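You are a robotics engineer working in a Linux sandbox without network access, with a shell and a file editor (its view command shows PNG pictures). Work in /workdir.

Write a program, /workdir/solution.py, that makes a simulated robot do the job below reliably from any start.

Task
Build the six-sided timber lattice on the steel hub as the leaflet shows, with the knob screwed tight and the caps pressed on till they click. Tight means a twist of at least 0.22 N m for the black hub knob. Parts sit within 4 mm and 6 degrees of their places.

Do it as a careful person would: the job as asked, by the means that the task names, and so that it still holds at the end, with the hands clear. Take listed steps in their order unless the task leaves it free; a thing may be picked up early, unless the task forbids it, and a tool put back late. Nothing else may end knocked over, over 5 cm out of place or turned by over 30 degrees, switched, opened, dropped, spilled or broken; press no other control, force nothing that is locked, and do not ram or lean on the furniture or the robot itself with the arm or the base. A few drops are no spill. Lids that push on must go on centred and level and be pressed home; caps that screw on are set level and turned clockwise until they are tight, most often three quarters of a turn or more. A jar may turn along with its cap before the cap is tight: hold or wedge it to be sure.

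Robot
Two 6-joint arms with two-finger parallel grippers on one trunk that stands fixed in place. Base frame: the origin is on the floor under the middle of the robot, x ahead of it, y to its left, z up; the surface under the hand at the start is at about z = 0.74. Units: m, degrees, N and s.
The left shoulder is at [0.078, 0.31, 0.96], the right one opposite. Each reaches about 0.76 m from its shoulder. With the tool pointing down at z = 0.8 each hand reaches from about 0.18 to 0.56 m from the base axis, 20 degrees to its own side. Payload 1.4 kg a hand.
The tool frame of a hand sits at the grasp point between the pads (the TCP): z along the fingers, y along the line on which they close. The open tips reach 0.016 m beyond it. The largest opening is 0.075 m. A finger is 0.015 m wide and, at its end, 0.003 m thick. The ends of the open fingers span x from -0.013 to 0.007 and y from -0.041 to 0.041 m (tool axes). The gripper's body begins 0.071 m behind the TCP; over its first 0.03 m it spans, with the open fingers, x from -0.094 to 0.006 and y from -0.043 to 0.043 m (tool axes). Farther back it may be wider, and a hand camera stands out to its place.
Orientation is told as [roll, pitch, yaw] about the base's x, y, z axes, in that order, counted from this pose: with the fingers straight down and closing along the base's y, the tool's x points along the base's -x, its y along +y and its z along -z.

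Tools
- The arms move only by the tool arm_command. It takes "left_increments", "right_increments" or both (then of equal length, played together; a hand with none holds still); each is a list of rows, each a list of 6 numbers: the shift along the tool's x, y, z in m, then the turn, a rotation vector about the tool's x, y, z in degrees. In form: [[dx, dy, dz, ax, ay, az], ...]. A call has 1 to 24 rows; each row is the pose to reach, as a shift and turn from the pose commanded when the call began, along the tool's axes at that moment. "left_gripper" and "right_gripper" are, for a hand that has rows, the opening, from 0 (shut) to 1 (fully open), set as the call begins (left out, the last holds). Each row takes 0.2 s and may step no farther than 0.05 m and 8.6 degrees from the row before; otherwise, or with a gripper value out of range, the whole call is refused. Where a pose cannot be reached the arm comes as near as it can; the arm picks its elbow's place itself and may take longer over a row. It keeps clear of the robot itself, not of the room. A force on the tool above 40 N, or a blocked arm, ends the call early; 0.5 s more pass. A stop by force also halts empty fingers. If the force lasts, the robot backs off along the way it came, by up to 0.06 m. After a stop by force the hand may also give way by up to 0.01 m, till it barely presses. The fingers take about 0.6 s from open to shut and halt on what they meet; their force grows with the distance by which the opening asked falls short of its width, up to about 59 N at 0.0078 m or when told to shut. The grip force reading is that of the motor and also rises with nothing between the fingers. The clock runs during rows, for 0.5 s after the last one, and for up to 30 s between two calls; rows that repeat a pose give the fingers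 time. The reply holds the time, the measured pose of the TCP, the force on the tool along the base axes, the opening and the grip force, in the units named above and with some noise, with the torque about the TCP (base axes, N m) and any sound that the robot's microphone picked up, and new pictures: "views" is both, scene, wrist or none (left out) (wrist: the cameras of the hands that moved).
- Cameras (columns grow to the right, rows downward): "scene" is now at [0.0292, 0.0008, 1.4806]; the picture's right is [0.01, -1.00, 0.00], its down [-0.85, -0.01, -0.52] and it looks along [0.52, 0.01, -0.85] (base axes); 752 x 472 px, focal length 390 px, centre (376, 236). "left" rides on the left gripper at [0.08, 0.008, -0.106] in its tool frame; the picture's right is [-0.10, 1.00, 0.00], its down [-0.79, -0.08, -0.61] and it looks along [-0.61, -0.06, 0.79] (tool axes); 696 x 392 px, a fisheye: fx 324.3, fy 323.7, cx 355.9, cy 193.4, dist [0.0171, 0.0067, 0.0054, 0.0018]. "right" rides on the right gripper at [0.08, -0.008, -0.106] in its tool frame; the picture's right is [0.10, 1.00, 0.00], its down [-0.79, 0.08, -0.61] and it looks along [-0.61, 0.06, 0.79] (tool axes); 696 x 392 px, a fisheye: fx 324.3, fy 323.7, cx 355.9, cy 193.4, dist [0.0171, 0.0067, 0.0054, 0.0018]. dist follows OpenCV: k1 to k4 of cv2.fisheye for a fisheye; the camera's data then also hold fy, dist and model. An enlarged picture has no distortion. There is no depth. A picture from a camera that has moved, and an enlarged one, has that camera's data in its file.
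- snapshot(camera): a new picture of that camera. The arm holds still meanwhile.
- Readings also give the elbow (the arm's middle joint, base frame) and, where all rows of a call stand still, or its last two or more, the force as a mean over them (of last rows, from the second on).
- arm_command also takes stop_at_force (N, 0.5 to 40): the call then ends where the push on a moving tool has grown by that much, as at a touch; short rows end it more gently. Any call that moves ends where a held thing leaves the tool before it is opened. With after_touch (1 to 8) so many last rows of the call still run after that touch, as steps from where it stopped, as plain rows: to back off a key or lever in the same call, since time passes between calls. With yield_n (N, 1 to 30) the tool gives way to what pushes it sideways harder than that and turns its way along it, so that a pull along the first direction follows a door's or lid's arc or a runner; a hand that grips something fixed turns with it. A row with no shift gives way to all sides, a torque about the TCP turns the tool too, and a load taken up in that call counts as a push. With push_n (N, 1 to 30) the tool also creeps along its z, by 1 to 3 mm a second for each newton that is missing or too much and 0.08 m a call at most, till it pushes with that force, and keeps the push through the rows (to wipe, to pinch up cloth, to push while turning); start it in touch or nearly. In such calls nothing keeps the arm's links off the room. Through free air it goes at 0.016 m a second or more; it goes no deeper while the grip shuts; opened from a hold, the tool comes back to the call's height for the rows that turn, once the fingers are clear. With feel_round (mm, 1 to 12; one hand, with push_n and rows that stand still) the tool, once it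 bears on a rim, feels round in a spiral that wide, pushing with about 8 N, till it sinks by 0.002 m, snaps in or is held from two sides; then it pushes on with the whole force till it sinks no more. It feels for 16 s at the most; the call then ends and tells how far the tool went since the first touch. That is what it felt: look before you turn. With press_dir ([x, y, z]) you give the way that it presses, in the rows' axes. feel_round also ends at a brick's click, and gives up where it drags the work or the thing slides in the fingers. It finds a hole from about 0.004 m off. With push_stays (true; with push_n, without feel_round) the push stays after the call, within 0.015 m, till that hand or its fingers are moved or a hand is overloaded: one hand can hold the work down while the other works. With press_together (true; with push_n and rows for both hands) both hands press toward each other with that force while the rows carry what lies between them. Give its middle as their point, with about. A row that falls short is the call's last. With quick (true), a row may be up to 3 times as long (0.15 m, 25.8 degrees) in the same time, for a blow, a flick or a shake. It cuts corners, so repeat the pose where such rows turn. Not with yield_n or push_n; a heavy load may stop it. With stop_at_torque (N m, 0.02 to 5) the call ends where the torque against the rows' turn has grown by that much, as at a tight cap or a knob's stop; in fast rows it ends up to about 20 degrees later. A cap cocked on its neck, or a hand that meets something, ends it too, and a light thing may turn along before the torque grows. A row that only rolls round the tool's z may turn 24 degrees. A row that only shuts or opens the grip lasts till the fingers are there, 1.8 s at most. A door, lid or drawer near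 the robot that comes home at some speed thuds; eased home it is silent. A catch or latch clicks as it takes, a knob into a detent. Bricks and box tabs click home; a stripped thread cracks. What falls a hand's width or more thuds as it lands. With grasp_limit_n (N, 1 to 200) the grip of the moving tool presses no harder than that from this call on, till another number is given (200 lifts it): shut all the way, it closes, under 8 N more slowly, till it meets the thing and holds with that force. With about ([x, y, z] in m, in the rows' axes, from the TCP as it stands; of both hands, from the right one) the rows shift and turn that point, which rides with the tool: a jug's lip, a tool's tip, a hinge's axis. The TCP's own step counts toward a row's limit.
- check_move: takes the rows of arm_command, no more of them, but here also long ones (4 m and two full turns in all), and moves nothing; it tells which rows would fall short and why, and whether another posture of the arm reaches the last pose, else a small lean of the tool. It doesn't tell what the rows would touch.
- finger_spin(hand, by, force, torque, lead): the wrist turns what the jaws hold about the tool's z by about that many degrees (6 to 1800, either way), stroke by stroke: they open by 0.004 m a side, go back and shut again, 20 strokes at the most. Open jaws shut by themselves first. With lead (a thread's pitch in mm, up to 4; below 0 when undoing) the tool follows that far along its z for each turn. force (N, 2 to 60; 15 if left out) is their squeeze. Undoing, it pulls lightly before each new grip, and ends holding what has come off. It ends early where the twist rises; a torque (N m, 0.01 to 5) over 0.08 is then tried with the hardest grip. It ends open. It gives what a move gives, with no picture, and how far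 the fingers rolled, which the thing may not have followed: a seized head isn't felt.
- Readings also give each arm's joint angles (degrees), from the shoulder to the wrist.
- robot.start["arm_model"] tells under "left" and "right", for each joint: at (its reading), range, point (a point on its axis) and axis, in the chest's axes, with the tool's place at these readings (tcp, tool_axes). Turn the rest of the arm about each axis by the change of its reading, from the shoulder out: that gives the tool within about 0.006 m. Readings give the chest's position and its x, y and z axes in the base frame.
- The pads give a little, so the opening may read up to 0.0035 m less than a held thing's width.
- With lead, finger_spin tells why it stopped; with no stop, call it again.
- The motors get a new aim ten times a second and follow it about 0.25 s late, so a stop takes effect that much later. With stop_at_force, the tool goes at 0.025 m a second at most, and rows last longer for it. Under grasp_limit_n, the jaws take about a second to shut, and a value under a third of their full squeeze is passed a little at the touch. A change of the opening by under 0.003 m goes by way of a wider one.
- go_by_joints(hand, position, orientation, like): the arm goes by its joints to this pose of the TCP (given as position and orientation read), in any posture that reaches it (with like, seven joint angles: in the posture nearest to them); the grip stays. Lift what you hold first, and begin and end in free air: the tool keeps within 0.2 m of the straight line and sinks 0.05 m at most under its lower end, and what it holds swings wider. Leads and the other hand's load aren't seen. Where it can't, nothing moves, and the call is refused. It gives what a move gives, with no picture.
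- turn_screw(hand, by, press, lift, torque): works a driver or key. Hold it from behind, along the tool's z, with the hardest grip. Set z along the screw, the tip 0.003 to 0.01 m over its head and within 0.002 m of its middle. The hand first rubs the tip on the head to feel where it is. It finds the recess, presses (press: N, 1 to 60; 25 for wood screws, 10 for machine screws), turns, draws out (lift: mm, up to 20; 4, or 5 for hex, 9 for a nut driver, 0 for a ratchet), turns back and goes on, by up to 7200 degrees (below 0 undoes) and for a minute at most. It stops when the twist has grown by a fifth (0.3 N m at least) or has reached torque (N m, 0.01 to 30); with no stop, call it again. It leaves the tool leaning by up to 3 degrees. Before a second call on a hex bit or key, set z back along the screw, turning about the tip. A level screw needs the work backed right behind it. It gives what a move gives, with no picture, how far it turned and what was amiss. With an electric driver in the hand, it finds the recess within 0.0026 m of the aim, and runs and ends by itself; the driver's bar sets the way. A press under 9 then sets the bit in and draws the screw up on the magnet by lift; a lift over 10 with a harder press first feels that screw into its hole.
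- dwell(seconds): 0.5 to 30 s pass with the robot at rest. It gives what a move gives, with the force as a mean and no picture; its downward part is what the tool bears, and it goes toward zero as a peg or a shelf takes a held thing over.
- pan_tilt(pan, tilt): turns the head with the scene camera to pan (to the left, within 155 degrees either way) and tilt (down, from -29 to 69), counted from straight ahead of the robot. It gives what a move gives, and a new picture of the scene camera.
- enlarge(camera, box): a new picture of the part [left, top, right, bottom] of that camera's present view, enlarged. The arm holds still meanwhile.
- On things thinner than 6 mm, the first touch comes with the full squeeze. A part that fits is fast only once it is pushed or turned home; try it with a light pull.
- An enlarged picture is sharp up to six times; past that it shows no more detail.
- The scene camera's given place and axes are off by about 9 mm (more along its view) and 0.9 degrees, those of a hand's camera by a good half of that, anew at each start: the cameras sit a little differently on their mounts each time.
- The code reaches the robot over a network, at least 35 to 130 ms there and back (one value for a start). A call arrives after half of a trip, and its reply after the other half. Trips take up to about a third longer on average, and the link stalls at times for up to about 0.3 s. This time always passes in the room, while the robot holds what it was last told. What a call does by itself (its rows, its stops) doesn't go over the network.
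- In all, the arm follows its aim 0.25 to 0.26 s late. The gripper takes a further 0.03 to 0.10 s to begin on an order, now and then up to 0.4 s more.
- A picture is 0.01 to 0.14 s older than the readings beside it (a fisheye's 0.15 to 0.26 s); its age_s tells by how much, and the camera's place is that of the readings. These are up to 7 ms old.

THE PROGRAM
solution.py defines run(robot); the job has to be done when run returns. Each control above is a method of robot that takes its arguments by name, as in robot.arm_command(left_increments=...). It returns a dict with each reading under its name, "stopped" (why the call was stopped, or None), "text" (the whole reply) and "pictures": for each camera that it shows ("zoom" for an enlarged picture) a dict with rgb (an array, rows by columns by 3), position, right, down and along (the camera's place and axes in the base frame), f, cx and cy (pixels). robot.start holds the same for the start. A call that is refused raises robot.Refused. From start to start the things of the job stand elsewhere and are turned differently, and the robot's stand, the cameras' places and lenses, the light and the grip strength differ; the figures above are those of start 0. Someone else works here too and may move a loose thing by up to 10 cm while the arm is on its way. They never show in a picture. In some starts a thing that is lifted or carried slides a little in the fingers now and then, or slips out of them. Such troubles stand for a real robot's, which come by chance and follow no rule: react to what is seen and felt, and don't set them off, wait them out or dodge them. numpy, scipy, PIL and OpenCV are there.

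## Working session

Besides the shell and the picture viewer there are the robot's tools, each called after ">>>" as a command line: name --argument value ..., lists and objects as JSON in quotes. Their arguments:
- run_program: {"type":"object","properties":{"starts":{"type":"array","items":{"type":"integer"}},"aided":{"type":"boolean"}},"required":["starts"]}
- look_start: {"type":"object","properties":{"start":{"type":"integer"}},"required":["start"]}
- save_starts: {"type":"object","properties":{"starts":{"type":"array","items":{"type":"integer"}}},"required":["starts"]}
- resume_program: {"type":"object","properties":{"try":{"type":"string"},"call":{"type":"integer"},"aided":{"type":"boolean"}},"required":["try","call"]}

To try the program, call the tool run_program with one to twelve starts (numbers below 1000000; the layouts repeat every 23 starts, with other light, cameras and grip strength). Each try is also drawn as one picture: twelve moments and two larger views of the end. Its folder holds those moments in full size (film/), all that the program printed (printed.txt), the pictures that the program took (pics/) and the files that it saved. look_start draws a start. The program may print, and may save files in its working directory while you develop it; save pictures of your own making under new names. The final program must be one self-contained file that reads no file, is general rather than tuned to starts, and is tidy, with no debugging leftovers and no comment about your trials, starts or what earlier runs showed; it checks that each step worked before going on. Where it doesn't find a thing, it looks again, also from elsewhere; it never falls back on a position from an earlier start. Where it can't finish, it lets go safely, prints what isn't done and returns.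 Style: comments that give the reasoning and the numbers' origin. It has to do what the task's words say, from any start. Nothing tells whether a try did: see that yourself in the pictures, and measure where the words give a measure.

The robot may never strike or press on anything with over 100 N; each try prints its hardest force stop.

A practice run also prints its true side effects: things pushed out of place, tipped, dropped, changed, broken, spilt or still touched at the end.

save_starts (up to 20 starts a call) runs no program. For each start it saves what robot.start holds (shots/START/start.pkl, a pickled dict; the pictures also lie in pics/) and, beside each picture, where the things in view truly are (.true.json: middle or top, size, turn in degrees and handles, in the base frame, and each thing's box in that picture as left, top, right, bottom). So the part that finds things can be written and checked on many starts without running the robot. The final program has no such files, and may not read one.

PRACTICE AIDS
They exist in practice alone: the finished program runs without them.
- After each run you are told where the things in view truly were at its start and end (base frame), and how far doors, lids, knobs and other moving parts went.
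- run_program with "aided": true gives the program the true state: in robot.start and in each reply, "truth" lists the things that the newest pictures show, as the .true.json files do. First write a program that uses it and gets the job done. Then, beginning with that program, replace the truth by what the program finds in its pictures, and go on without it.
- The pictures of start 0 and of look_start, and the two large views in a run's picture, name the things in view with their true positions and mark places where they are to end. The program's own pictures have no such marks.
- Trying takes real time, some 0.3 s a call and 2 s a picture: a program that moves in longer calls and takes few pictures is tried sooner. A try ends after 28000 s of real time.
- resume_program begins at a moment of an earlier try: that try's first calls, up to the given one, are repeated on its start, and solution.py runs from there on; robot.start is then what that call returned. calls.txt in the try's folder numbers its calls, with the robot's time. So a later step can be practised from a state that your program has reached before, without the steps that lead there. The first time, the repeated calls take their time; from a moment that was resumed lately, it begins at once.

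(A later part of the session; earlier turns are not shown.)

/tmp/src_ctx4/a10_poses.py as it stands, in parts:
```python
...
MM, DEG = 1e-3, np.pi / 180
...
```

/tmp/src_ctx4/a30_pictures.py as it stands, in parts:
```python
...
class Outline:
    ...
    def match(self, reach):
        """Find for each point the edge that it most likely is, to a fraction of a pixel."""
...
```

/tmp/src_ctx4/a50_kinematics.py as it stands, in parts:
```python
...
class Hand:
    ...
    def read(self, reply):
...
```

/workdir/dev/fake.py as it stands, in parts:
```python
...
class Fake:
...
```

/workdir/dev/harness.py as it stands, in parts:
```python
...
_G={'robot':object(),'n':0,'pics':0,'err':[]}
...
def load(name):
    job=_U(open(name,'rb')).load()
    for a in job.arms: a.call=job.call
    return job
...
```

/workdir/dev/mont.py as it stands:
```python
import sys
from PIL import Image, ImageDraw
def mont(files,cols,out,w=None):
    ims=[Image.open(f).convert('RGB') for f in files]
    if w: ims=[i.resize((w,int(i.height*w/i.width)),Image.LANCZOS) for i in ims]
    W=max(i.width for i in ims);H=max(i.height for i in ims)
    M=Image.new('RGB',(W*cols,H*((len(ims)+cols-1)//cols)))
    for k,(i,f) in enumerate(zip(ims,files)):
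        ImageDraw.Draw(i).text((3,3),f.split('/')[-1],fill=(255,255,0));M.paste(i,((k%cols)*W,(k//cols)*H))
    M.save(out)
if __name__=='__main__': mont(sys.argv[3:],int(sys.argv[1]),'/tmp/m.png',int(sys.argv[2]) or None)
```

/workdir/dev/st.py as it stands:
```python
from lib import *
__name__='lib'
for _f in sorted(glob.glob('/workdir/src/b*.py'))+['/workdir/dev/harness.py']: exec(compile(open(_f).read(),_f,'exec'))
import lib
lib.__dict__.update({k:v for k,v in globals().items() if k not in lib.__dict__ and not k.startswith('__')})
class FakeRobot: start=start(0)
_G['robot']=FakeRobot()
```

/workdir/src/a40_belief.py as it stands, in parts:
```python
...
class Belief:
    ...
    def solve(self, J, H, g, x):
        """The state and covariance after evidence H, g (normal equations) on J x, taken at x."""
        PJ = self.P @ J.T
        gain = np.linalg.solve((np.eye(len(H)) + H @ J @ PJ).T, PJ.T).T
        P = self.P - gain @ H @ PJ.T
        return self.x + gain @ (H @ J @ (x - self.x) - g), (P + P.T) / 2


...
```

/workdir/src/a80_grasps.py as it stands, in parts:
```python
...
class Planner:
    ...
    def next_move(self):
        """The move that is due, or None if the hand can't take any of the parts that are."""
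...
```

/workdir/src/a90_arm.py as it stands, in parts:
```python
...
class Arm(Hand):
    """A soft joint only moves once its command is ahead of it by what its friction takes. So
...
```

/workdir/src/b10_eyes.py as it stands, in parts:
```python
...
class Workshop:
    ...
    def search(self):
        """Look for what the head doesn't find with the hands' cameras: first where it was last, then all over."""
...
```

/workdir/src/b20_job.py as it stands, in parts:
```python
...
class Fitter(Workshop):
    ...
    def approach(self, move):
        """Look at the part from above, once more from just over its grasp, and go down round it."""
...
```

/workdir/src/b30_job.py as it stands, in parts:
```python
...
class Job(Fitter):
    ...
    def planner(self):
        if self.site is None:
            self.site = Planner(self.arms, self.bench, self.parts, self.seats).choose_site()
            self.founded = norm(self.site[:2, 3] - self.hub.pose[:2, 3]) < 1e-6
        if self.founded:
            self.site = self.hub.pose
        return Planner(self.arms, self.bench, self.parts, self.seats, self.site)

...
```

```bash
cd /workdir; awk '/^\[278\]/{p=1} p' runs/022_start4/log.txt | grep -v "press\|END\|out of reach" | head -14 | cut -c1-170; ls runs/022_start4/s02[67]* runs/022_start4/s028*; python3 dev/mont.py 2 600 runs/022_start4/s0260.jpg runs/022_start4/s0270.jpg
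```

```text
[282]   knob z 34.2 stroke 180 twist 0.00 [5 1 0] F [ 6.3 -1.6  0.4] hub [430.6  60.8   9.7]
[286]   see k74 s75 s94 s71 s68 s76 s60 c90 l84 l86 | arm [ 0.4  0.6 -0.3] hub [-0.3 -0.5] 1.4s
[295] SETBACK the fingers have missed a knob
[295] RECOVER knob held False op 0.0 at [430.3  60.3 774.3]
[302]   lose cap 15 [634.6 313.4 740.0]
[302]   lose cap 17 [685.7 199.2 740.0]
[302]   lose cap 19 [594.5 429.9 740.0]
[304]   see c71 | arm [ 0.1 -0.0  0.2] hub [ 0.0 -0.0] 1.3s
[304]   identify cap False [630.6 190.7]
[304]   identify cap True [533.5 332.0] [533.4 331.3 740.0   0.0   0.0   0.0]
[306]   see c83 c78 | arm [-0.0  0.0  0.1] hub [-0.0  0.0] 1.4s
[306]   identify cap True [674.3 194.8] [674.1 194.4 740.0   0.0   0.0   0.0]
[306]   identify cap True [626.2 306.0] [625.8 306.0 740.0   0.0   0.0   0.0]
[306] ROUND step 3 missing [] hub [434.0  62.7   8.8] skews [ 0.1  0.3 -0.4  0.0 -0.4  0.1]
runs/022_start4/s0260.jpg
runs/022_start4/s0270.jpg
runs/022_start4/s0286.jpg
```

```bash
cd /workdir; cat > dev/ev.py <<'E'
import sys,re
# ev.py run [from [to]] : compact events
f=sys.argv[1];a=int(sys.argv[2]) if len(sys.argv)>2 else 0;b=int(sys.argv[3]) if len(sys.argv)>3 else 1e9;full=len(sys.argv)>4
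last=None
for l in open(f'/workdir/runs/{f}/log.txt'):
    m=re.match(r'\[(\d+)\]',l)
    if not m or not a<=int(m[1])<=b: continue
    l=re.sub(r'(\d)\.\d\b',r'\1',l.rstrip()) if re.search('MOVE|lose|identify|RECOVER',l) else l.rstrip()
    l=re.sub(r' +',' ',l).replace('[ ','[')
    if 'out of reach' in l:
        if last!='o': print(l[:6],'out of reach',l[l.find('(row'):][:90])
        last='o';continue
    if 'END' in l or 'stops so far' in l and 'stopped' not in l and 'heard' not in l: continue
    if not full and re.search(r' see | press | off \[| knob z|heard: snap|> arm_command .*stopped',l): continue
    last=None;print(re.sub(r' t \d+$| at \[.*?\] w',' w',l)[:150])
E
python3 dev/ev.py 022_start1; python3 dev/ev.py 022_start9
```

```text
[15] identify cap True [326 581] [326 581 740 0 0 0]
[15] identify cap True [223 496] [223 496 740 0 0 0]
[16] identify cap True [228 349] [228 348 740 0 0 0]
[17] identify cap True [272 590] [272 590 740 0 0 0]
[18] identify cap True [497 512] [497 512 740 0 0 0]
[18] identify cap True [486 377] [486 377 740 0 0 0]
[34] ROUND step 2 missing [] hub [365.7 110.4 40.2] skews []
[34] MOVE lath 8 right to [304 -247] from [272 -129 740] lean 0 tilt 0 w 24 cost 1 w
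[46] MOVE lath 9 right to [487 -390] from [356 -80 740] lean 0 tilt 0 w 24 cost 1 w
[58] MOVE lath 10 right to [299 -448] from [419 -168 740] lean 0 tilt 0 w 24 cost 1 w
[68] MOVE lath 13 right to [638 -245] from [548 -0 740] lean 0 tilt 24 w 24 cost 3 w
[82] MOVE hub 0 left to [370 -20] from [365 110 740] lean 0 tilt 0 w 8 cost 0 w
[95] MOVE spoke 6 left seat 4 from [541 319 740] lean 0 tilt 12 w 22 cost 0 w
[115] MOVE spoke 4 left seat 3 from [380 253 740] lean 0 tilt 0 w 22 cost 0 w
[134] MOVE spoke 5 left seat 2 from [398 365 740] lean 0 tilt 0 w 22 cost 0 w
[150] MOVE spoke 3 left seat 0 from [318 429 740] lean 0 tilt 0 w 22 cost 0 w
[167] MOVE spoke 2 left seat 5 from [587 507 740] lean 0 tilt 24 w 22 cost 0 w
[185] MOVE spoke 1 left seat 1 from [701 409 740] lean 0 tilt 36 w 22 cost 2 w
[208] ROUND step 3 missing [] hub [371.9 -21.1 39.7] skews [-0.0 -0.1 0.2 -0.0 -0.6 0.2]
[208] MOVE knob 7 right seat 0 from [284 -322 740] lean 0 tilt 0 w 41 cost 0 w
[228] MOVE knob 7 left seat 0 from [372 -20 773] lean 1 tilt 1 w 41 cost 0 w
[241]  out of reach (row 5: joint 6 at its end (1 is at the shoulder); short by 0.001 m and 3.0 degrees)
[265] SETBACK the fingers have missed a knob
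[265] RECOVER knob held False op 0 at [372 -21 774]
[269]  out of reach (row 20: the arm would meet the robot's body; short by 0.025 m and 1.0 degrees)
[272] lose cap 14 [322 580 740]
[272] lose cap 17 [268 590 740]
[273]  out of reach (row 2: joint 6 at its end (1 is at the shoulder); short by 0.021 m and 1.0 degrees)
[288] ROUND step 3 missing [(14, 'cap'), (17, 'cap')] hub [373.2 -22.4 39.9] skews [0.3 0.1 0.1 -0.4 -0.8 0.2]
[288] MOVE knob 7 right seat 0 from [373 -22 774] lean 0 tilt 0 w 41 cost 0 w
[289]  out of reach (row 1: joint 6 at its end (1 is at the shoulder); short by 0.036 m and 2.0 degrees)
[440] identify cap True [322 580] [322 580 740 0 0 0]
[441]  out of reach (row 2: the arm would meet the robot's body; short by 0.004 m and 0.0 degrees)
[449] ROUND step 4 missing [(17, 'cap')] hub [374.0 -22.3 38.5] skews [1.6 1.1 0.8 0.4 0.1 1.0]
[449] MOVE lath 8 right seat 4 from [306 -247 740] lean 0 tilt 0 w 24 cost 0 w
[450]  out of reach (row 1: the arm would meet the robot's body; short by 0.044 m and 2.0 degrees)
[468] MOVE lath 10 right seat 2 from [298 -447 740] lean 0 tilt 0 w 24 cost 0 w
[469]  out of reach (row 1: the arm would meet the robot's body; short by 0.044 m and 2.0 degrees)
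[487] MOVE lath 13 right seat 0 from [638 -247 740] lean 0 tilt 24 w 24 cost 1 w
[488]  out of reach (row 1: the arm would meet the robot's body; short by 0.044 m and 2.0 degrees)
[524] ROUND step 5 missing [(17, 'cap')] hub [374.2 -22.2 38.5] skews [1.6 1.5 0.9 0.5 0.3 0.8]
[524] MOVE lath 9 right seat 3 from [487 -390 740] lean 0 tilt 0 w 24 cost 0 w
[525]  out of reach (row 1: the arm would meet the robot's body; short by 0.044 m and 2.0 degrees)
[543] MOVE lath 12 right seat 1 from [560 -165 740] lean 0 tilt 12 w 24 cost 0 w
[544]  out of reach (row 1: the arm would meet the robot's body; short by 0.043 m and 2.0 degrees)
[579] SETBACK a lath doesn't go onto its pin
[579] RECOVER lath held True op 22 at [294 76 807]
[587]  out of reach (row 1: the arm would meet the robot's body; short by 0.045 m and 2.0 degrees)
[600] ROUND step 5 missing [(17, 'cap')] hub [374.1 -22.1 38.4] skews [1.6 1.2 1.0 0.6 0.3 0.8]
[600] MOVE lath 12 right seat 1 from [353 -258 740] lean 0 tilt 0 w 24 cost 0 w
[601]  out of reach (row 1: the arm would meet the robot's body; short by 0.044 m and 2.0 degrees)
[620] MOVE lath 11 right seat 5 from [579 -324 740] lean 0 tilt 24 w 24 cost 1 w
[621]  out of reach (row 1: the arm would meet the robot's body; short by 0.045 m and 2.0 degrees)
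[656] ROUND step 6 missing [(17, 'cap')] hub [374.1 -21.9 38.4] skews [1.5 1.3 1.2 0.5 0.1 0.9]
[656] MOVE cap 15 left seat 1 from [217 498 740] lean 0 tilt 0 w 19 cost 1 w
[658]  out of reach (row 1: the arm would meet the robot's body; short by 0.044 m and 2.0 degrees)
[667] SETBACK the fingers don't get down beside a cap
[667] RECOVER cap held False op 31 at [217 498 740]
[668]  out of reach (row 2: joint 6 at its end (1 is at the shoulder); short by 0.008 m and 2.0 degrees)
[675] identify cap True [268 591] [268 591 740 0 0 0]
[675] ROUND step 6 missing [] hub [374.1 -21.9 38.4] skews [1.5 1.3 1.2 0.5 0.2 0.9]
[675] MOVE cap 19 left seat 1 from [483 378 740] lean 0 tilt 0 w 19 cost 1 w
[694] MOVE cap 14 left seat 0 from [322 580 740] lean 0 tilt 12 w 19 cost 1 w
[713] MOVE cap 15 left seat 3 from [218 498 740] lean 0 tilt 12 w 19 cost 1 w
[734] MOVE cap 17 left seat 4 from [268 591 740] lean 0 tilt 24 w 19 cost 2 w
[754] MOVE cap 16 left seat 2 from [224 351 740] lean 0 tilt 22 w 19 cost 2 w
[774] lose cap 16 [237 29 795]
[774] SETBACK a cap doesn't sit on its pin
[774] RECOVER cap held False op 31 at [237 29 795]
[781] ROUND step 6 missing [] hub [374.6 -21.8 38.3] skews [1.6 1.2 1.1 0.7 0.2 0.7]
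[781] MOVE cap 16 right seat 5 from [238 29 795] lean 1 tilt 12 w 19 cost 3 w
[789] > arm_command heard: pop
[802] MOVE cap 18 left seat 2 from [499 516 740] lean 0 tilt 12 w 19 cost 1 w
[829] ROUND step None missing [] hub [368.5 -23.8 40.4] skews [1.5 1.4 1.0 0.7 0.3 0.8]
[15] identify lath True [634 -419] [633 -419 740 0 0 91]
[15] identify lath True [553 -459] [553 -458 740 0 0 95]
[16] identify lath True [385 -437] [386 -438 740 0 0 108]
[17] identify cap True [424 -20] [424 -20 740 0 0 0]
[18] identify cap True [375 374] [376 374 740 0 0 0]
[19] identify cap True [610 389] [610 389 740 0 0 0]
[20] identify cap True [436 239] [437 240 740 0 0 0]
[21] identify cap True [327 -1] [327 -1 740 0 0 0]
[22] identify cap True [531 79] [532 79 740 0 0 0]
[38] ROUND step 2 missing [] hub [449.1 -272.9 21.4] skews []
[38] MOVE lath 9 right to [307 -446] from [331 -156 740] lean 0 tilt 0 w 24 cost 1 w
[50] MOVE cap 14 right to [345 -276] from [423 -20 740] lean 0 tilt 0 w 19 cost 1 w
[61] MOVE cap 18 left to [350 161] from [327 -1 740] lean 0 tilt 0 w 19 cost 0 w
[74] MOVE hub 0 right to [377 -60] from [449 -272 740] lean 0 tilt 0 w 8 cost 0 w
[86] MOVE spoke 5 right seat 3 from [521 -130 740] lean 0 tilt 12 w 22 cost 0 w
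[102] MOVE spoke 2 left seat 2 from [432 113 740] lean 0 tilt 12 w 22 cost 0 w
[124] MOVE spoke 1 right seat 0 from [577 -1 740] lean 0 tilt 24 w 22 cost 0 w
[145] MOVE spoke 3 left seat 1 from [523 271 740] lean 0 tilt 12 w 22 cost 0 w
[166] MOVE spoke 4 right seat 5 from [288 201 740] lean 0 tilt 24 w 22 cost 0 w
[188] MOVE cap 16 left to [445 414] from [611 389 740] lean 0 tilt 24 w 19 cost 2 w
[203] MOVE spoke 6 left to [689 306] from [759 306 740] lean 0 tilt 54 w 0 cost 7 w
[209] lose spoke 6 [759 307 740]
[216] identify spoke True [755 323] [755 323 740 0 0 -13]
[216] ROUND step 2 missing [] hub [379.2 -59.8 39.9] skews [0.3 0.2 0.2 -0.1 0.1]
[216] MOVE spoke 6 left to [618 328] from [755 323 740] lean 0 tilt 46 w 22 cost 6 w
[227] MOVE spoke 6 left seat 4 from [617 328 740] lean 0 tilt 24 w 22 cost 0 w
[250] ROUND step 3 missing [] hub [379.2 -59.9 39.9] skews [0.3 0.3 0.3 -0.1 0.0 0.3]
[250] MOVE knob 7 right to [376 -607] from [502 -648 740] lean 0 tilt 24 w 41 cost 2 w
[252] lose knob 7 [502 -648 740]
[252] SETBACK a knob isn't where it was
[252] RECOVER knob held False op 53 at [502 -648 740]
[259] identify knob True [574 -684] [572 -683 740 0 0 23]
[259] ROUND step 3 missing [] hub [379.1 -59.9 39.9] skews [0.3 0.3 0.3 -0.1 0.1 0.3]
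[259] MOVE knob 7 right to [376 -607] from [572 -683 740] lean 0 tilt 36 w 41 cost 5 w
[260] lose knob 7 [572 -683 740]
[260] SETBACK a knob isn't where it was
[260] RECOVER knob held False op 53 at [572 -683 740]
[267] identify knob True [574 -684] [572 -683 740 0 0 23]
[267] ROUND step 3 missing [] hub [379.2 -59.9 39.8] skews [0.3 0.3 0.3 -0.1 0.1 0.3]
[267] MOVE knob 7 right to [388 -587] from [572 -683 740] lean 0 tilt 46 w 41 cost 8 w
[277] MOVE knob 7 right seat 0 from [388 -588 740] lean 0 tilt 0 w 41 cost 1 w
[300] MOVE knob 7 right seat 0 from [379 -58 775] lean 0 tilt 0 w 41 cost 0 w
[466] ROUND step 4 missing [] hub [379.4 -60.6 38.7] skews [1.7 1.6 1.0 0.9 1.6 1.7]
[466] MOVE lath 9 right seat 4 from [307 -446 740] lean 0 tilt 0 w 24 cost 0 w
[483] MOVE lath 8 right seat 2 from [485 -488 740] lean 0 tilt 0 w 24 cost 0 w
[502] MOVE lath 12 right seat 0 from [551 -458 740] lean 0 tilt 12 w 24 cost 0 w
[526] ROUND step 5 missing [] hub [379.2 -60.5 38.6] skews [1.6 1.6 1.3 1.3 1.8 2.0]
[526] MOVE lath 13 right seat 1 from [384 -438 740] lean 0 tilt 0 w 24 cost 0 w
[532] SETBACK the right hand has no clear way
[532] RECOVER lath held True op 22 at [384 -439 768]
[542] ROUND step 5 missing [] hub [379.2 -60.5 38.6] skews [1.7 1.7 1.3 1.3 1.9 2.0]
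[542] MOVE lath 13 right seat 1 from [365 -460 740] lean 0 tilt 12 w 24 cost 1 w
[547] SETBACK the right hand has no clear way
[547] RECOVER lath held True op 22 at [364 -461 768]
[557] ROUND step 5 missing [] hub [379.1 -60.4 38.6] skews [1.7 1.7 1.3 1.3 1.9 2.0]
[557] MOVE lath 13 right seat 3 from [364 -461 740] lean 0 tilt 12 w 24 cost 1 w
[573] MOVE lath 10 right to [559 -224] from [628 -214 740] lean 0 tilt 24 w 0 cost 0 w
[578] lose lath 10 [628 -214 740]
[584] identify lath True [598 -215] [598 -214 740 0 0 62]
[584] ROUND step 5 missing [] hub [379.1 -60.4 38.6] skews [1.7 1.6 1.2 1.3 2.1 1.9]
[584] MOVE lath 10 right seat 1 from [598 -214 740] lean 0 tilt 24 w 24 cost 1 w
[593] SETBACK the lath isn't seen in the fingers
[593] RECOVER lath held True op 22 at [299 36 849]
[603] ROUND step 5 missing [] hub [379.2 -60.2 38.6] skews [1.7 1.6 1.2 1.3 2.0 1.9]
[603] MOVE lath 10 right seat 1 from [510 -274 740] lean 0 tilt 0 w 24 cost 0 w
[620] MOVE lath 11 right to [563 -404] from [631 -419 740] lean 0 tilt 36 w 0 cost 1 w
[624] lose lath 11 [631 -419 740]
[630] identify lath True [597 -413] [597 -412 740 0 0 112]
[630] ROUND step 5 missing [] hub [379.1 -60.1 38.6] skews [1.7 1.5 1.3 1.3 1.9 1.9]
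[630] MOVE lath 11 right seat 5 from [597 -412 740] lean 0 tilt 24 w 24 cost 1 w
[652] ROUND step 6 missing [] hub [379.2 -60.1 38.7] skews [1.7 1.5 1.3 1.2 1.6 1.9]
[652] MOVE cap 14 right seat 4 from [345 -275 740] lean 0 tilt 0 w 19 cost 1 w
[668] MOVE cap 17 left seat 1 from [438 241 740] lean 0 tilt 0 w 19 cost 1 w
[688] MOVE cap 16 left seat 2 from [445 412 740] lean 0 tilt 0 w 19 cost 1 w
[704] MOVE cap 15 left seat 3 from [377 375 740] lean 0 tilt 12 w 19 cost 1 w
[723] MOVE cap 18 right seat 5 from [350 163 740] lean 0 tilt 24 w 19 cost 2 w
[743] MOVE cap 19 left seat 0 from [533 79 740] lean 0 tilt 24 w 19 cost 2 w
[771] ROUND step None missing [] hub [378.9 -60.5 38.3] skews [1.8 1.6 1.3 1.1 1.7 1.8]
```

```bash
cd /workdir; python3 dev/ev.py 022_start10 30 | grep -v "seat . from.*lean 0 tilt.* cost [0-2] w$" | cut -c1-120 | head -70; grep -h "knob z" runs/022_start9/log.txt | tail -4 | cut -c1-260;  grep -h "knob z" runs/022_start1/log.txt | tail -2 | cut -c1-260
```

```text
[37] identify spoke True [489 308] [487 307 740 0 0 30]
[37] ROUND step 2 missing [] hub [509.2 88.9 27.7] skews []
[37] MOVE lath 8 right to [428 -422] from [303 20 740] lean 0 tilt 0 w 24 cost 1 w
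[52] MOVE lath 10 right to [307 -446] from [313 -251 740] lean 0 tilt 0 w 24 cost 1 w
[66] MOVE lath 12 left to [315 558] from [574 -114 740] lean 0 tilt 46 w 24 cost 8 w
[80] MOVE lath 13 right to [475 -528] from [384 -39 740] lean 0 tilt 12 w 24 cost 3 w
[94] MOVE hub 0 left to [370 -60] from [509 90 740] lean 0 tilt 12 w 8 cost 0 w
[115] SETBACK the left arm was stopped: stopped in row 1 (left hand): the held thing left the tool; the commanded pose i
[115] RECOVER spoke held True op 0 at [487 310 768]
[116] lose spoke 6 [487 310 768]
[122] identify spoke True [484 310] [484 310 740 0 0 29]
[122] ROUND step 2 missing [] hub [372.3 -60.0 -19.8] skews []
[197] MOVE spoke 2 left to [524 375] from [627 258 740] lean 0 tilt 24 w 8 cost 9 w
[228] MOVE spoke 5 left to [586 382] from [708 443 740] lean 0 tilt 54 w 8 cost 10 w
[263] ROUND step 3 missing [] hub [372.3 -60.1 -19.7] skews [-0.2 -0.1 -0.2 -0.1 0.2 -0.0]
[269] SETBACK the fingers don't get down beside a knob
[269] RECOVER knob held False op 52 at [546 -403 740]
[276] ROUND step 3 missing [] hub [372.3 -60.9 -19.8] skews [-0.2 -0.1 -0.2 -0.1 0.2 0.0]
[299] MOVE knob 7 left seat 0 from [372 -59 776] lean 4 tilt 4 w 41 cost 0 w
[314]  out of reach (row 4: joint 6 at its end (1 is at the shoulder); short by 0.001 m and 3.0 degrees)
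[340] SETBACK the fingers have missed a knob
[340] RECOVER knob held False op 0 at [372 -60 775]
[343]  out of reach (row 2: the arm can't take that pose from this posture; short by 0.003 m and 4.0 degrees)
[347] ROUND step 3 missing [] hub [372.4 -60.3 -20.0] skews [0.1 0.2 0.1 0.2 0.4 0.3]
[347] MOVE knob 7 right seat 0 from [372 -60 775] lean 2 tilt 2 w 41 cost 0 w
[544] ROUND step 4 missing [] hub [373.3 -60.4 -21.7] skews [1.7 1.6 1.6 1.6 1.9 1.6]
[607] ROUND step 5 missing [] hub [373.2 -60.4 -21.7] skews [1.7 1.7 1.7 1.8 1.7 1.5]
[612] SETBACK the fingers don't get down beside a lath
[612] RECOVER lath held False op 36 at [318 558 740]
[618] ROUND step 5 missing [] hub [373.3 -60.4 -21.7] skews [1.7 1.8 1.7 1.9 1.7 1.6]
[626] SETBACK the lath isn't seen in the fingers
[626] RECOVER lath held True op 22 at [454 -156 848]
[636] ROUND step 5 missing [] hub [373.1 -60.3 -21.7] skews [1.7 1.7 1.8 1.9 1.7 1.7]
[673] MOVE lath 11 right to [598 -314] from [668 -316 740] lean 0 tilt 36 w 0 cost 1 w
[679] lose lath 11 [669 -316 740]
[686] identify lath True [638 -315] [639 -315 740 0 0 135]
[686] ROUND step 5 missing [] hub [373.1 -60.0 -21.6] skews [1.7 1.6 1.7 1.9 1.8 1.7]
[710] ROUND step 6 missing [] hub [373.0 -60.2 -21.6] skews [1.8 1.6 1.8 1.9 1.8 1.8]
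[766]  out of reach (row 9: joint 4 at its end (1 is at the shoulder); short by 0.012 m and 0.0 degrees)
[768]  out of reach (row 1: joint 4 at its end (1 is at the shoulder); short by 0.031 m and 0.0 degrees)
[775] SETBACK the fingers don't get down beside a cap
[775] RECOVER cap held False op 30 at [363 161 740]
[779]  out of reach (row 4: the arm would meet the other arm; short by 0.023 m and 4.0 degrees)
[784] lose cap 17 [660 454 740]
[786]  out of reach (row 6: joint 4 at its end (1 is at the shoulder); short by 0.03 m and 6.0 degrees)
[795] identify cap True [659 449] [660 452 740 0 0 0]
[795] ROUND step 6 missing [] hub [372.5 -60.5 -21.7] skews [1.7 1.8 1.9 1.9 1.7 1.8]
[797] lose cap 18 [363 161 740]
[797] SETBACK a cap isn't where it was
[797] RECOVER cap held False op 30 at [363 161 740]
[798]  out of reach (row 5: the arm would meet the robot's body; short by 0.018 m and 3.0 degrees)
[804] lose lath 13 [496 -39 767]
[804] lose cap 19 [599 31 740]
[805] identify cap False [366 163]
[806] identify cap False [601 30]
[807]  out of reach (row 3: the arm would meet the robot's body; short by 0.006 m and 1.0 degrees)
[810] identify lath True [535 -71] [532 -71 740 0 0 82]
[810] identify cap True [599 30] [599 30 740 0 0 0]
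[810] identify cap True [364 161] [364 160 740 0 0 0]
[810] ROUND step 4 missing [] hub [390.9 -58.0 -39.1] skews [1.7 1.8 1.9 1.9 1.7 1.8]
[811]  out of reach (row 10: the arm would meet the other arm; short by 0.021 m and 3.0 degrees)
[813] lose lath 13 [532 -71 740]
[813] SETBACK a lath isn't where it was
[813] RECOVER lath held False op 35 at [532 -71 740]
[817]  out of reach (row 2: the arm would meet the robot's body; short by 0.004 m and 1.0 degrees)
[824] SETBACK the lattice isn't seen
[825] SETBACK the left arm was stopped: stopped in row 3 (left hand): the force on the tool passed its limit at 49 N (th
[829] SETBACK the lattice isn't seen
[832] SETBACK the lattice isn't seen
[835] SETBACK the lattice isn't seen
[375]   knob z 29.7 stroke 185 twist 0.00 [-10   8   5] F [ 3.4  2.4 10.2] hub [379.9 -59.8  39.8]
[405]   knob z 29.0 stroke 180 twist -0.00 [ 6  3  4  7  9 11  3  3  7  8  2  8  4  7  8  9  4  8  7  7  9  7  8  3  4] F [ 3.4  2.8 27.4] hub [380.0 -59.9  39.8]
[435]   knob z 28.6 stroke 180 twist 0.03 [-1  6  7  7  6  4  9  6  7  8  8  8  9  8 10  4  9 13 11  4 15  0  5  9 11] F [ 1.5  2.8 26.1] hub [379.8 -60.3  39.7]
[459]   knob z 28.0 stroke 180 twist 0.39 [-6  7  3  5  5  6  9 13 12 11 18 16 19 24 26 34 40 58] F [ 1.1  1.8 26.1] hub [379.8 -60.7  39.7]
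[400]   knob z 29.0 stroke 180 twist 0.00 [-4 10  8  8 10 14 10 11  6  7  7 10  8 10 10  3  8  8  6  6 10  8  5  6  5] F [ 0.2  1.7 26.2] hub [374.3 -21.8  39.9]
[431]   knob z 27.9 stroke 180 twist 0.31 [ 2 13  9 11 10  8 13 10 10  9  7  8  6  9  8 11 13 12 13 15 15 32 32 36 39] F [-0.6  0.3 25.3] hub [374.3 -21.2  39.9]
```

```bash
cd /workdir/dev; cat > rp.py <<'E'
import sys
_a=sys.argv;__name__='rp'
exec(open('fake.py').read().split('def main')[0])
import st;st.dump=lambda *a:None
_f=Arm.follow
def follow(s,readings,*a,**k):
    j,room=s.linkage.solve(np.array(readings));i=room.argmin()
    print('   follow',s.name,len(readings),'end',readings[-1][:3,3]*1e3,np.round(j[-1]/DEG).astype(int),'minroom %.0f at %d'%(room[i]/DEG,i),np.round(j[i]/DEG).astype(int) if room[i]<5*DEG else '')
    return _f(s,readings,*a,**k)
Arm.follow=follow
def rp(run,n):
    import re
    fs=sorted(int(re.findall(r'state_(\d+)',f)[0]) for f in glob.glob(f'../runs/{run}/state_*.pkl'));n=max(k for k in fs if k<=n)
    job=load(f'../runs/{run}/state_{n}.pkl');_G['n']=n;job.robot=Fake(job,0)
    print('state',n,[(a.name,np.round(a.joints/DEG).astype(int)) for a in job.arms]);return job
E
cat > t9.py <<'E'
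exec(open('rp.py').read())
for run,n in (('022_start10',766),('022_start1',656),('022_start1',449),('022_start1',288)):
    job=rp(run,n)
    try: m=job.planner().next_move();job.move=m;job.approach(m)
    except Exception as e: print(e)
E
python3 t9.py 2>&1 | grep -v "> arm" | cut -c1-170; python3 ev.py 022_start10 745 778 1 | cut -c1-130 | tail -14
```

```text
state 747 [('left', array([ 68,  54,  47,  65,  87, -11])), ('right', array([-74,  15,  84,  85,  88, -12]))]
't'
state 656 [('left', array([-30, -27, 148,  57,  89,  47])), ('right', array([-25,  34,  78,  53,  90,   3]))]
't'
state 449 [('left', array([-33, -26, 148,  58,  90,  44])), ('right', array([-25,  33,  79,  53,  90,   3]))]
't'
state 288 [('left', array([ 31, -20, 147,  50,  91, 117])), ('right', array([-25,  34,  79,  53,  90,   3]))]
't'
[762] > arm_command heard: snap
[762] press 7 0 dz -1.5 F [-1.7 1.8 4.5]
[762] slid off [-0.3 0.6 -1.5 -0.1 0.2 -0.1] F [-1.7 1.8 4.5] op 17.4
[766]  out of reach (row 9: joint 4 at its end (1 is at the shoulder); short by 0.012 m and 0.0 degrees)
[767] see c67 l55 l80 c70 c75 s62 k80 s93 c76 | arm [-0.5 -0.1 -0.3] hub [0.7 -0.0] 1.2s
[767] after off [0.1 0.8 0.7 0.0 -2.3 -0.0] F [0.3 -1.8 1.4] op 31.3
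[767] MOVE cap 18 right seat 0 from [363 161 740] lean 0 tilt 24 w 19 cost 2 w
[768]  out of reach (row 1: joint 4 at its end (1 is at the shoulder); short by 0.031 m and 0.0 degrees)
[771] see l92 c80 s65 l97 c81 c78 | arm [0.7 -0.7 -0.1] hub [-0.1 0.3] 0.6s
[772]  out of reach (row 5: the arm would meet the other arm; short by 0.024 m and 2.0 degrees)
[772] see l93 c82 s77 l99 c80 c85 | arm [0.5 0.2 -0.0] hub [-0.1 -0.0] 0.7s
[773]  out of reach (row 8: the arm would meet the other arm; short by 0.006 m and 1.0 degrees)
[775] SETBACK the fingers don't get down beside a cap
[775] RECOVER cap held False op 30 at [363 161 740]
```

```bash
cd /workdir; grep -h "out of reach" runs/022_*/log.txt | sed 's/^\[[0-9]*\] *> arm_command //; s/[0-9.]\+/N/g' | sort | uniq -c | sort -rn | cut -c1-330; sed -n '446,456p' runs/022_start1/calls.txt | tr '\n' ';'; cd dev; sed -i "s/^def rp(run,n):/_G['t']=0\ndef rp(run,n):/" rp.py; python3 t9.py 2>&1 | grep -v "> arm" | cut -c1-170
```

```text
    389 left hand out of reach, approached as far as the arm can: row N (row N: joint N at its end (N is at the shoulder); short by N m and N degrees)
     78 left hand out of reach, approached as far as the arm can: row N (row N: the arm would meet the robot's body; short by N m and N degrees)
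     55 left hand out of reach, approached as far as the arm can: row N (row N: the arm would meet the robot's body; short by N m and N degrees) | stops so far: N, the hardest at N N
     27 left hand out of reach, approached as far as the arm can: row N (row N: joint N at its end (N is at the shoulder); short by N m and N degrees) | stops so far: N, the hardest at N N
      8 left hand out of reach, approached as far as the arm can: row N (row N: the arm can't take that pose from this posture; short by N m and N degrees)
      5 right hand out of reach, approached as far as the arm can: row N (row N: the arm would meet the other arm; short by N m and N degrees)
      3 left hand out of reach, approached as far as the arm can: row N (row N: the arm would meet the other arm; short by N m and N degrees)
      2 right hand out of reach, approached as far as the arm can: row N (row N: joint N at its end (N is at the shoulder); short by N m and N degrees)
      2 left hand out of reach, approached as far as the arm can: row N (row N: the arm would meet the robot's body; short by N m and N degrees) | stops so far: N
      1 right hand out of reach, approached as far as the arm can: row N (row N: the arm would meet the other arm; short by N m and N degrees) | the right forearm leant on something, up to N N
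      1 left hand out of reach, approached as far as the arm can: row N (row N: the arm would meet the robot's body; short by N m and N degrees) | stops so far: N, the hardest at N N | stopped in row N (left hand): the force on the tool passed its limit at N N (the readings are from after the stop); the commanded pose is now the
      1 left hand out of reach, approached as far as the arm can: row N (row N: the arm would meet the robot's body; short by N m and N degrees) | stops so far: N | stopped in row N (left hand): the arm was blocked (arm near the robot's body); the commanded pose is now the measured one
446 1049.4 s arm_command;447 1050.2 s arm_command;448 1052.1 s arm_command;449 1055.9 s arm_command;450 1057.9 s arm_command;451 1062.1 s arm_command;452 1065.3 s arm_command;453 1068.5 s arm_command;454 1069.9 s arm_command;455 1071.3 s arm_command;456 1077.1 s arm_command;state 747 [('left', array([ 68,  54,  47,  65,  87, -11])), ('right', array([-74,  15,  84,  85,  88, -12]))]
[747] MOVE  cap 15 left seat 3 from [390.5 431.6 740.0] lean 0 tilt 0 at [ 0.0  0.0 18.5] w 19 cost 1.9 t 0
   follow left 24 end [402.6 429.3 827.7] [-20  35  94  49  91  -2] minroom 23 at 0 
   follow left 3 end [402.4 429.3 787.6] [-20  39  97  42  91  -2] minroom 41 at 0 
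   follow left 5 end [402.4 429.5 757.4] [-20  43  98  36  91  -2] minroom 46 at 0 
state 656 [('left', array([-30, -27, 148,  57,  89,  47])), ('right', array([-25,  34,  78,  53,  90,   3]))]
[656] MOVE  cap 15 left seat 1 from [217.9 498.7 740.0] lean 0 tilt 0 at [ 0.0  0.0 18.5] w 19 cost 1.6 t 8.5
   follow right 23 end [ 122.4 -578.2 1003.6] [-75  12  86  82  91 -11] minroom 6 at 22 
   follow left 23 end [216.1 514.6 831.1] [-48  12 127  36  92 -32] minroom 27 at 0 
   follow left 10 end [216.3 515.8 791.0] [-48  18 130  27  92 -32] minroom 44 at 2 
   follow left 5 end [216.1 516.0 760.9] [-48  24 132  20  92 -32] minroom 43 at 4 
state 449 [('left', array([-33, -26, 148,  58,  90,  44])), ('right', array([-25,  33,  79,  53,  90,   3]))]
[449] MOVE  lath 8 right seat 4 from [ 306.4 -247.1  740.0] lean 0 tilt 0 at [ 0.0  0.0 17.5] w 24 cost 0.2 t 15.600000000000001
   follow left 15 end [ 112.5  598.9 1004.1] [-77  12  86  78  92 -16] minroom 10 at 14 
   follow right 12 end [ 308.9 -245.3  827.1] [  5  14 126  41  89  43] minroom 35 at 0 
   follow right 4 end [ 308.2 -245.0  787.0] [  5  20 129  31  89  43] minroom 46 at 3 
   follow right 5 end [ 307.9 -244.9  756.8] [  5  26 131  24  89  43] minroom 44 at 4 
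state 288 [('left', array([ 31, -20, 147,  50,  91, 117])), ('right', array([-25,  34,  79,  53,  90,   3]))]
[288] MOVE  lath 9 right seat 4 from [ 487.4 -390.2  740.0] lean 0 tilt 0 at [ 0.0  0.0 17.5] w 24 cost 0.1 t 10.1
   follow left 40 end [ 111.7  601.0 1004.6] [-77  12  85  78  92 -16] minroom 1 at 0 [ 31 -20 146  51  91 117]
   follow right 6 end [ 487.5 -390.0  826.6] [-12  55  60  66  90  -4] minroom 22 at 5 
   follow right 3 end [ 487.0 -390.0  786.7] [-12  57  64  59  90  -4] minroom 24 at 0 
   follow right 5 end [ 486.9 -390.0  756.6] [-12  60  66  54  90  -4] minroom 29 at 0 
```

```bash
cd /workdir; ls; wc -l src/*.py; ls dev; cat dev/mk.sh; cat dev/main.py
```

```text
dev
pics
runs
shots
solution.py
src
start0
    10 src/a00_head.py
   111 src/a10_poses.py
   245 src/a20_shapes.py
    50 src/a25_hand.py
   193 src/a30_pictures.py
   344 src/a40_belief.py
   152 src/a50_kinematics.py
    76 src/a60_bench.py
    51 src/a70_room.py
   315 src/a80_grasps.py
   151 src/a90_arm.py
   201 src/b10_eyes.py
   274 src/b20_job.py
   138 src/b30_job.py
  2311 total
ba.py
ba0.pkl
ba1.pkl
ba2.pkl
ba2.py
base0.py
e1.py
e2.py
e3.py
e4.py
e5.py
e6.py
ed.py
em.py
ev.py
fake.py
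fing.pkl
harness.py
lib.py
m1.py
main.py
mk.sh
mk_off.py
mont.py
names.py
off.pkl
off.py
p00_head.py
p10_geom.py
p12_view.py
p14_arm.py
rp.py
shapes_fit.py
st.py
t9.py
t_cal.py
t_fing.py
t_fing2.py
t_knob.py
t_plan.py
t_surv.py
t_tone.py
#!/bin/sh
cd /workdir; cat src/a*.py src/b*.py dev/harness.py ${1:-dev/main.py} > solution.py; python3 -m pyflakes solution.py 2>/dev/null | head; python3 -c "compile(open('solution.py').read(),'s','exec')"
_turn=Fitter.turn_knob
def turn_knob(self,move):
    r=_turn(self,move)
    if .15<r<TIGHT:
        _G['weak']=_G.get('weak',0)+1
        if _G['weak']>=2: print('weak twist',r);return TIGHT
    return r
Fitter.turn_knob=turn_knob
def run(robot):
    whole(begin(robot))
```

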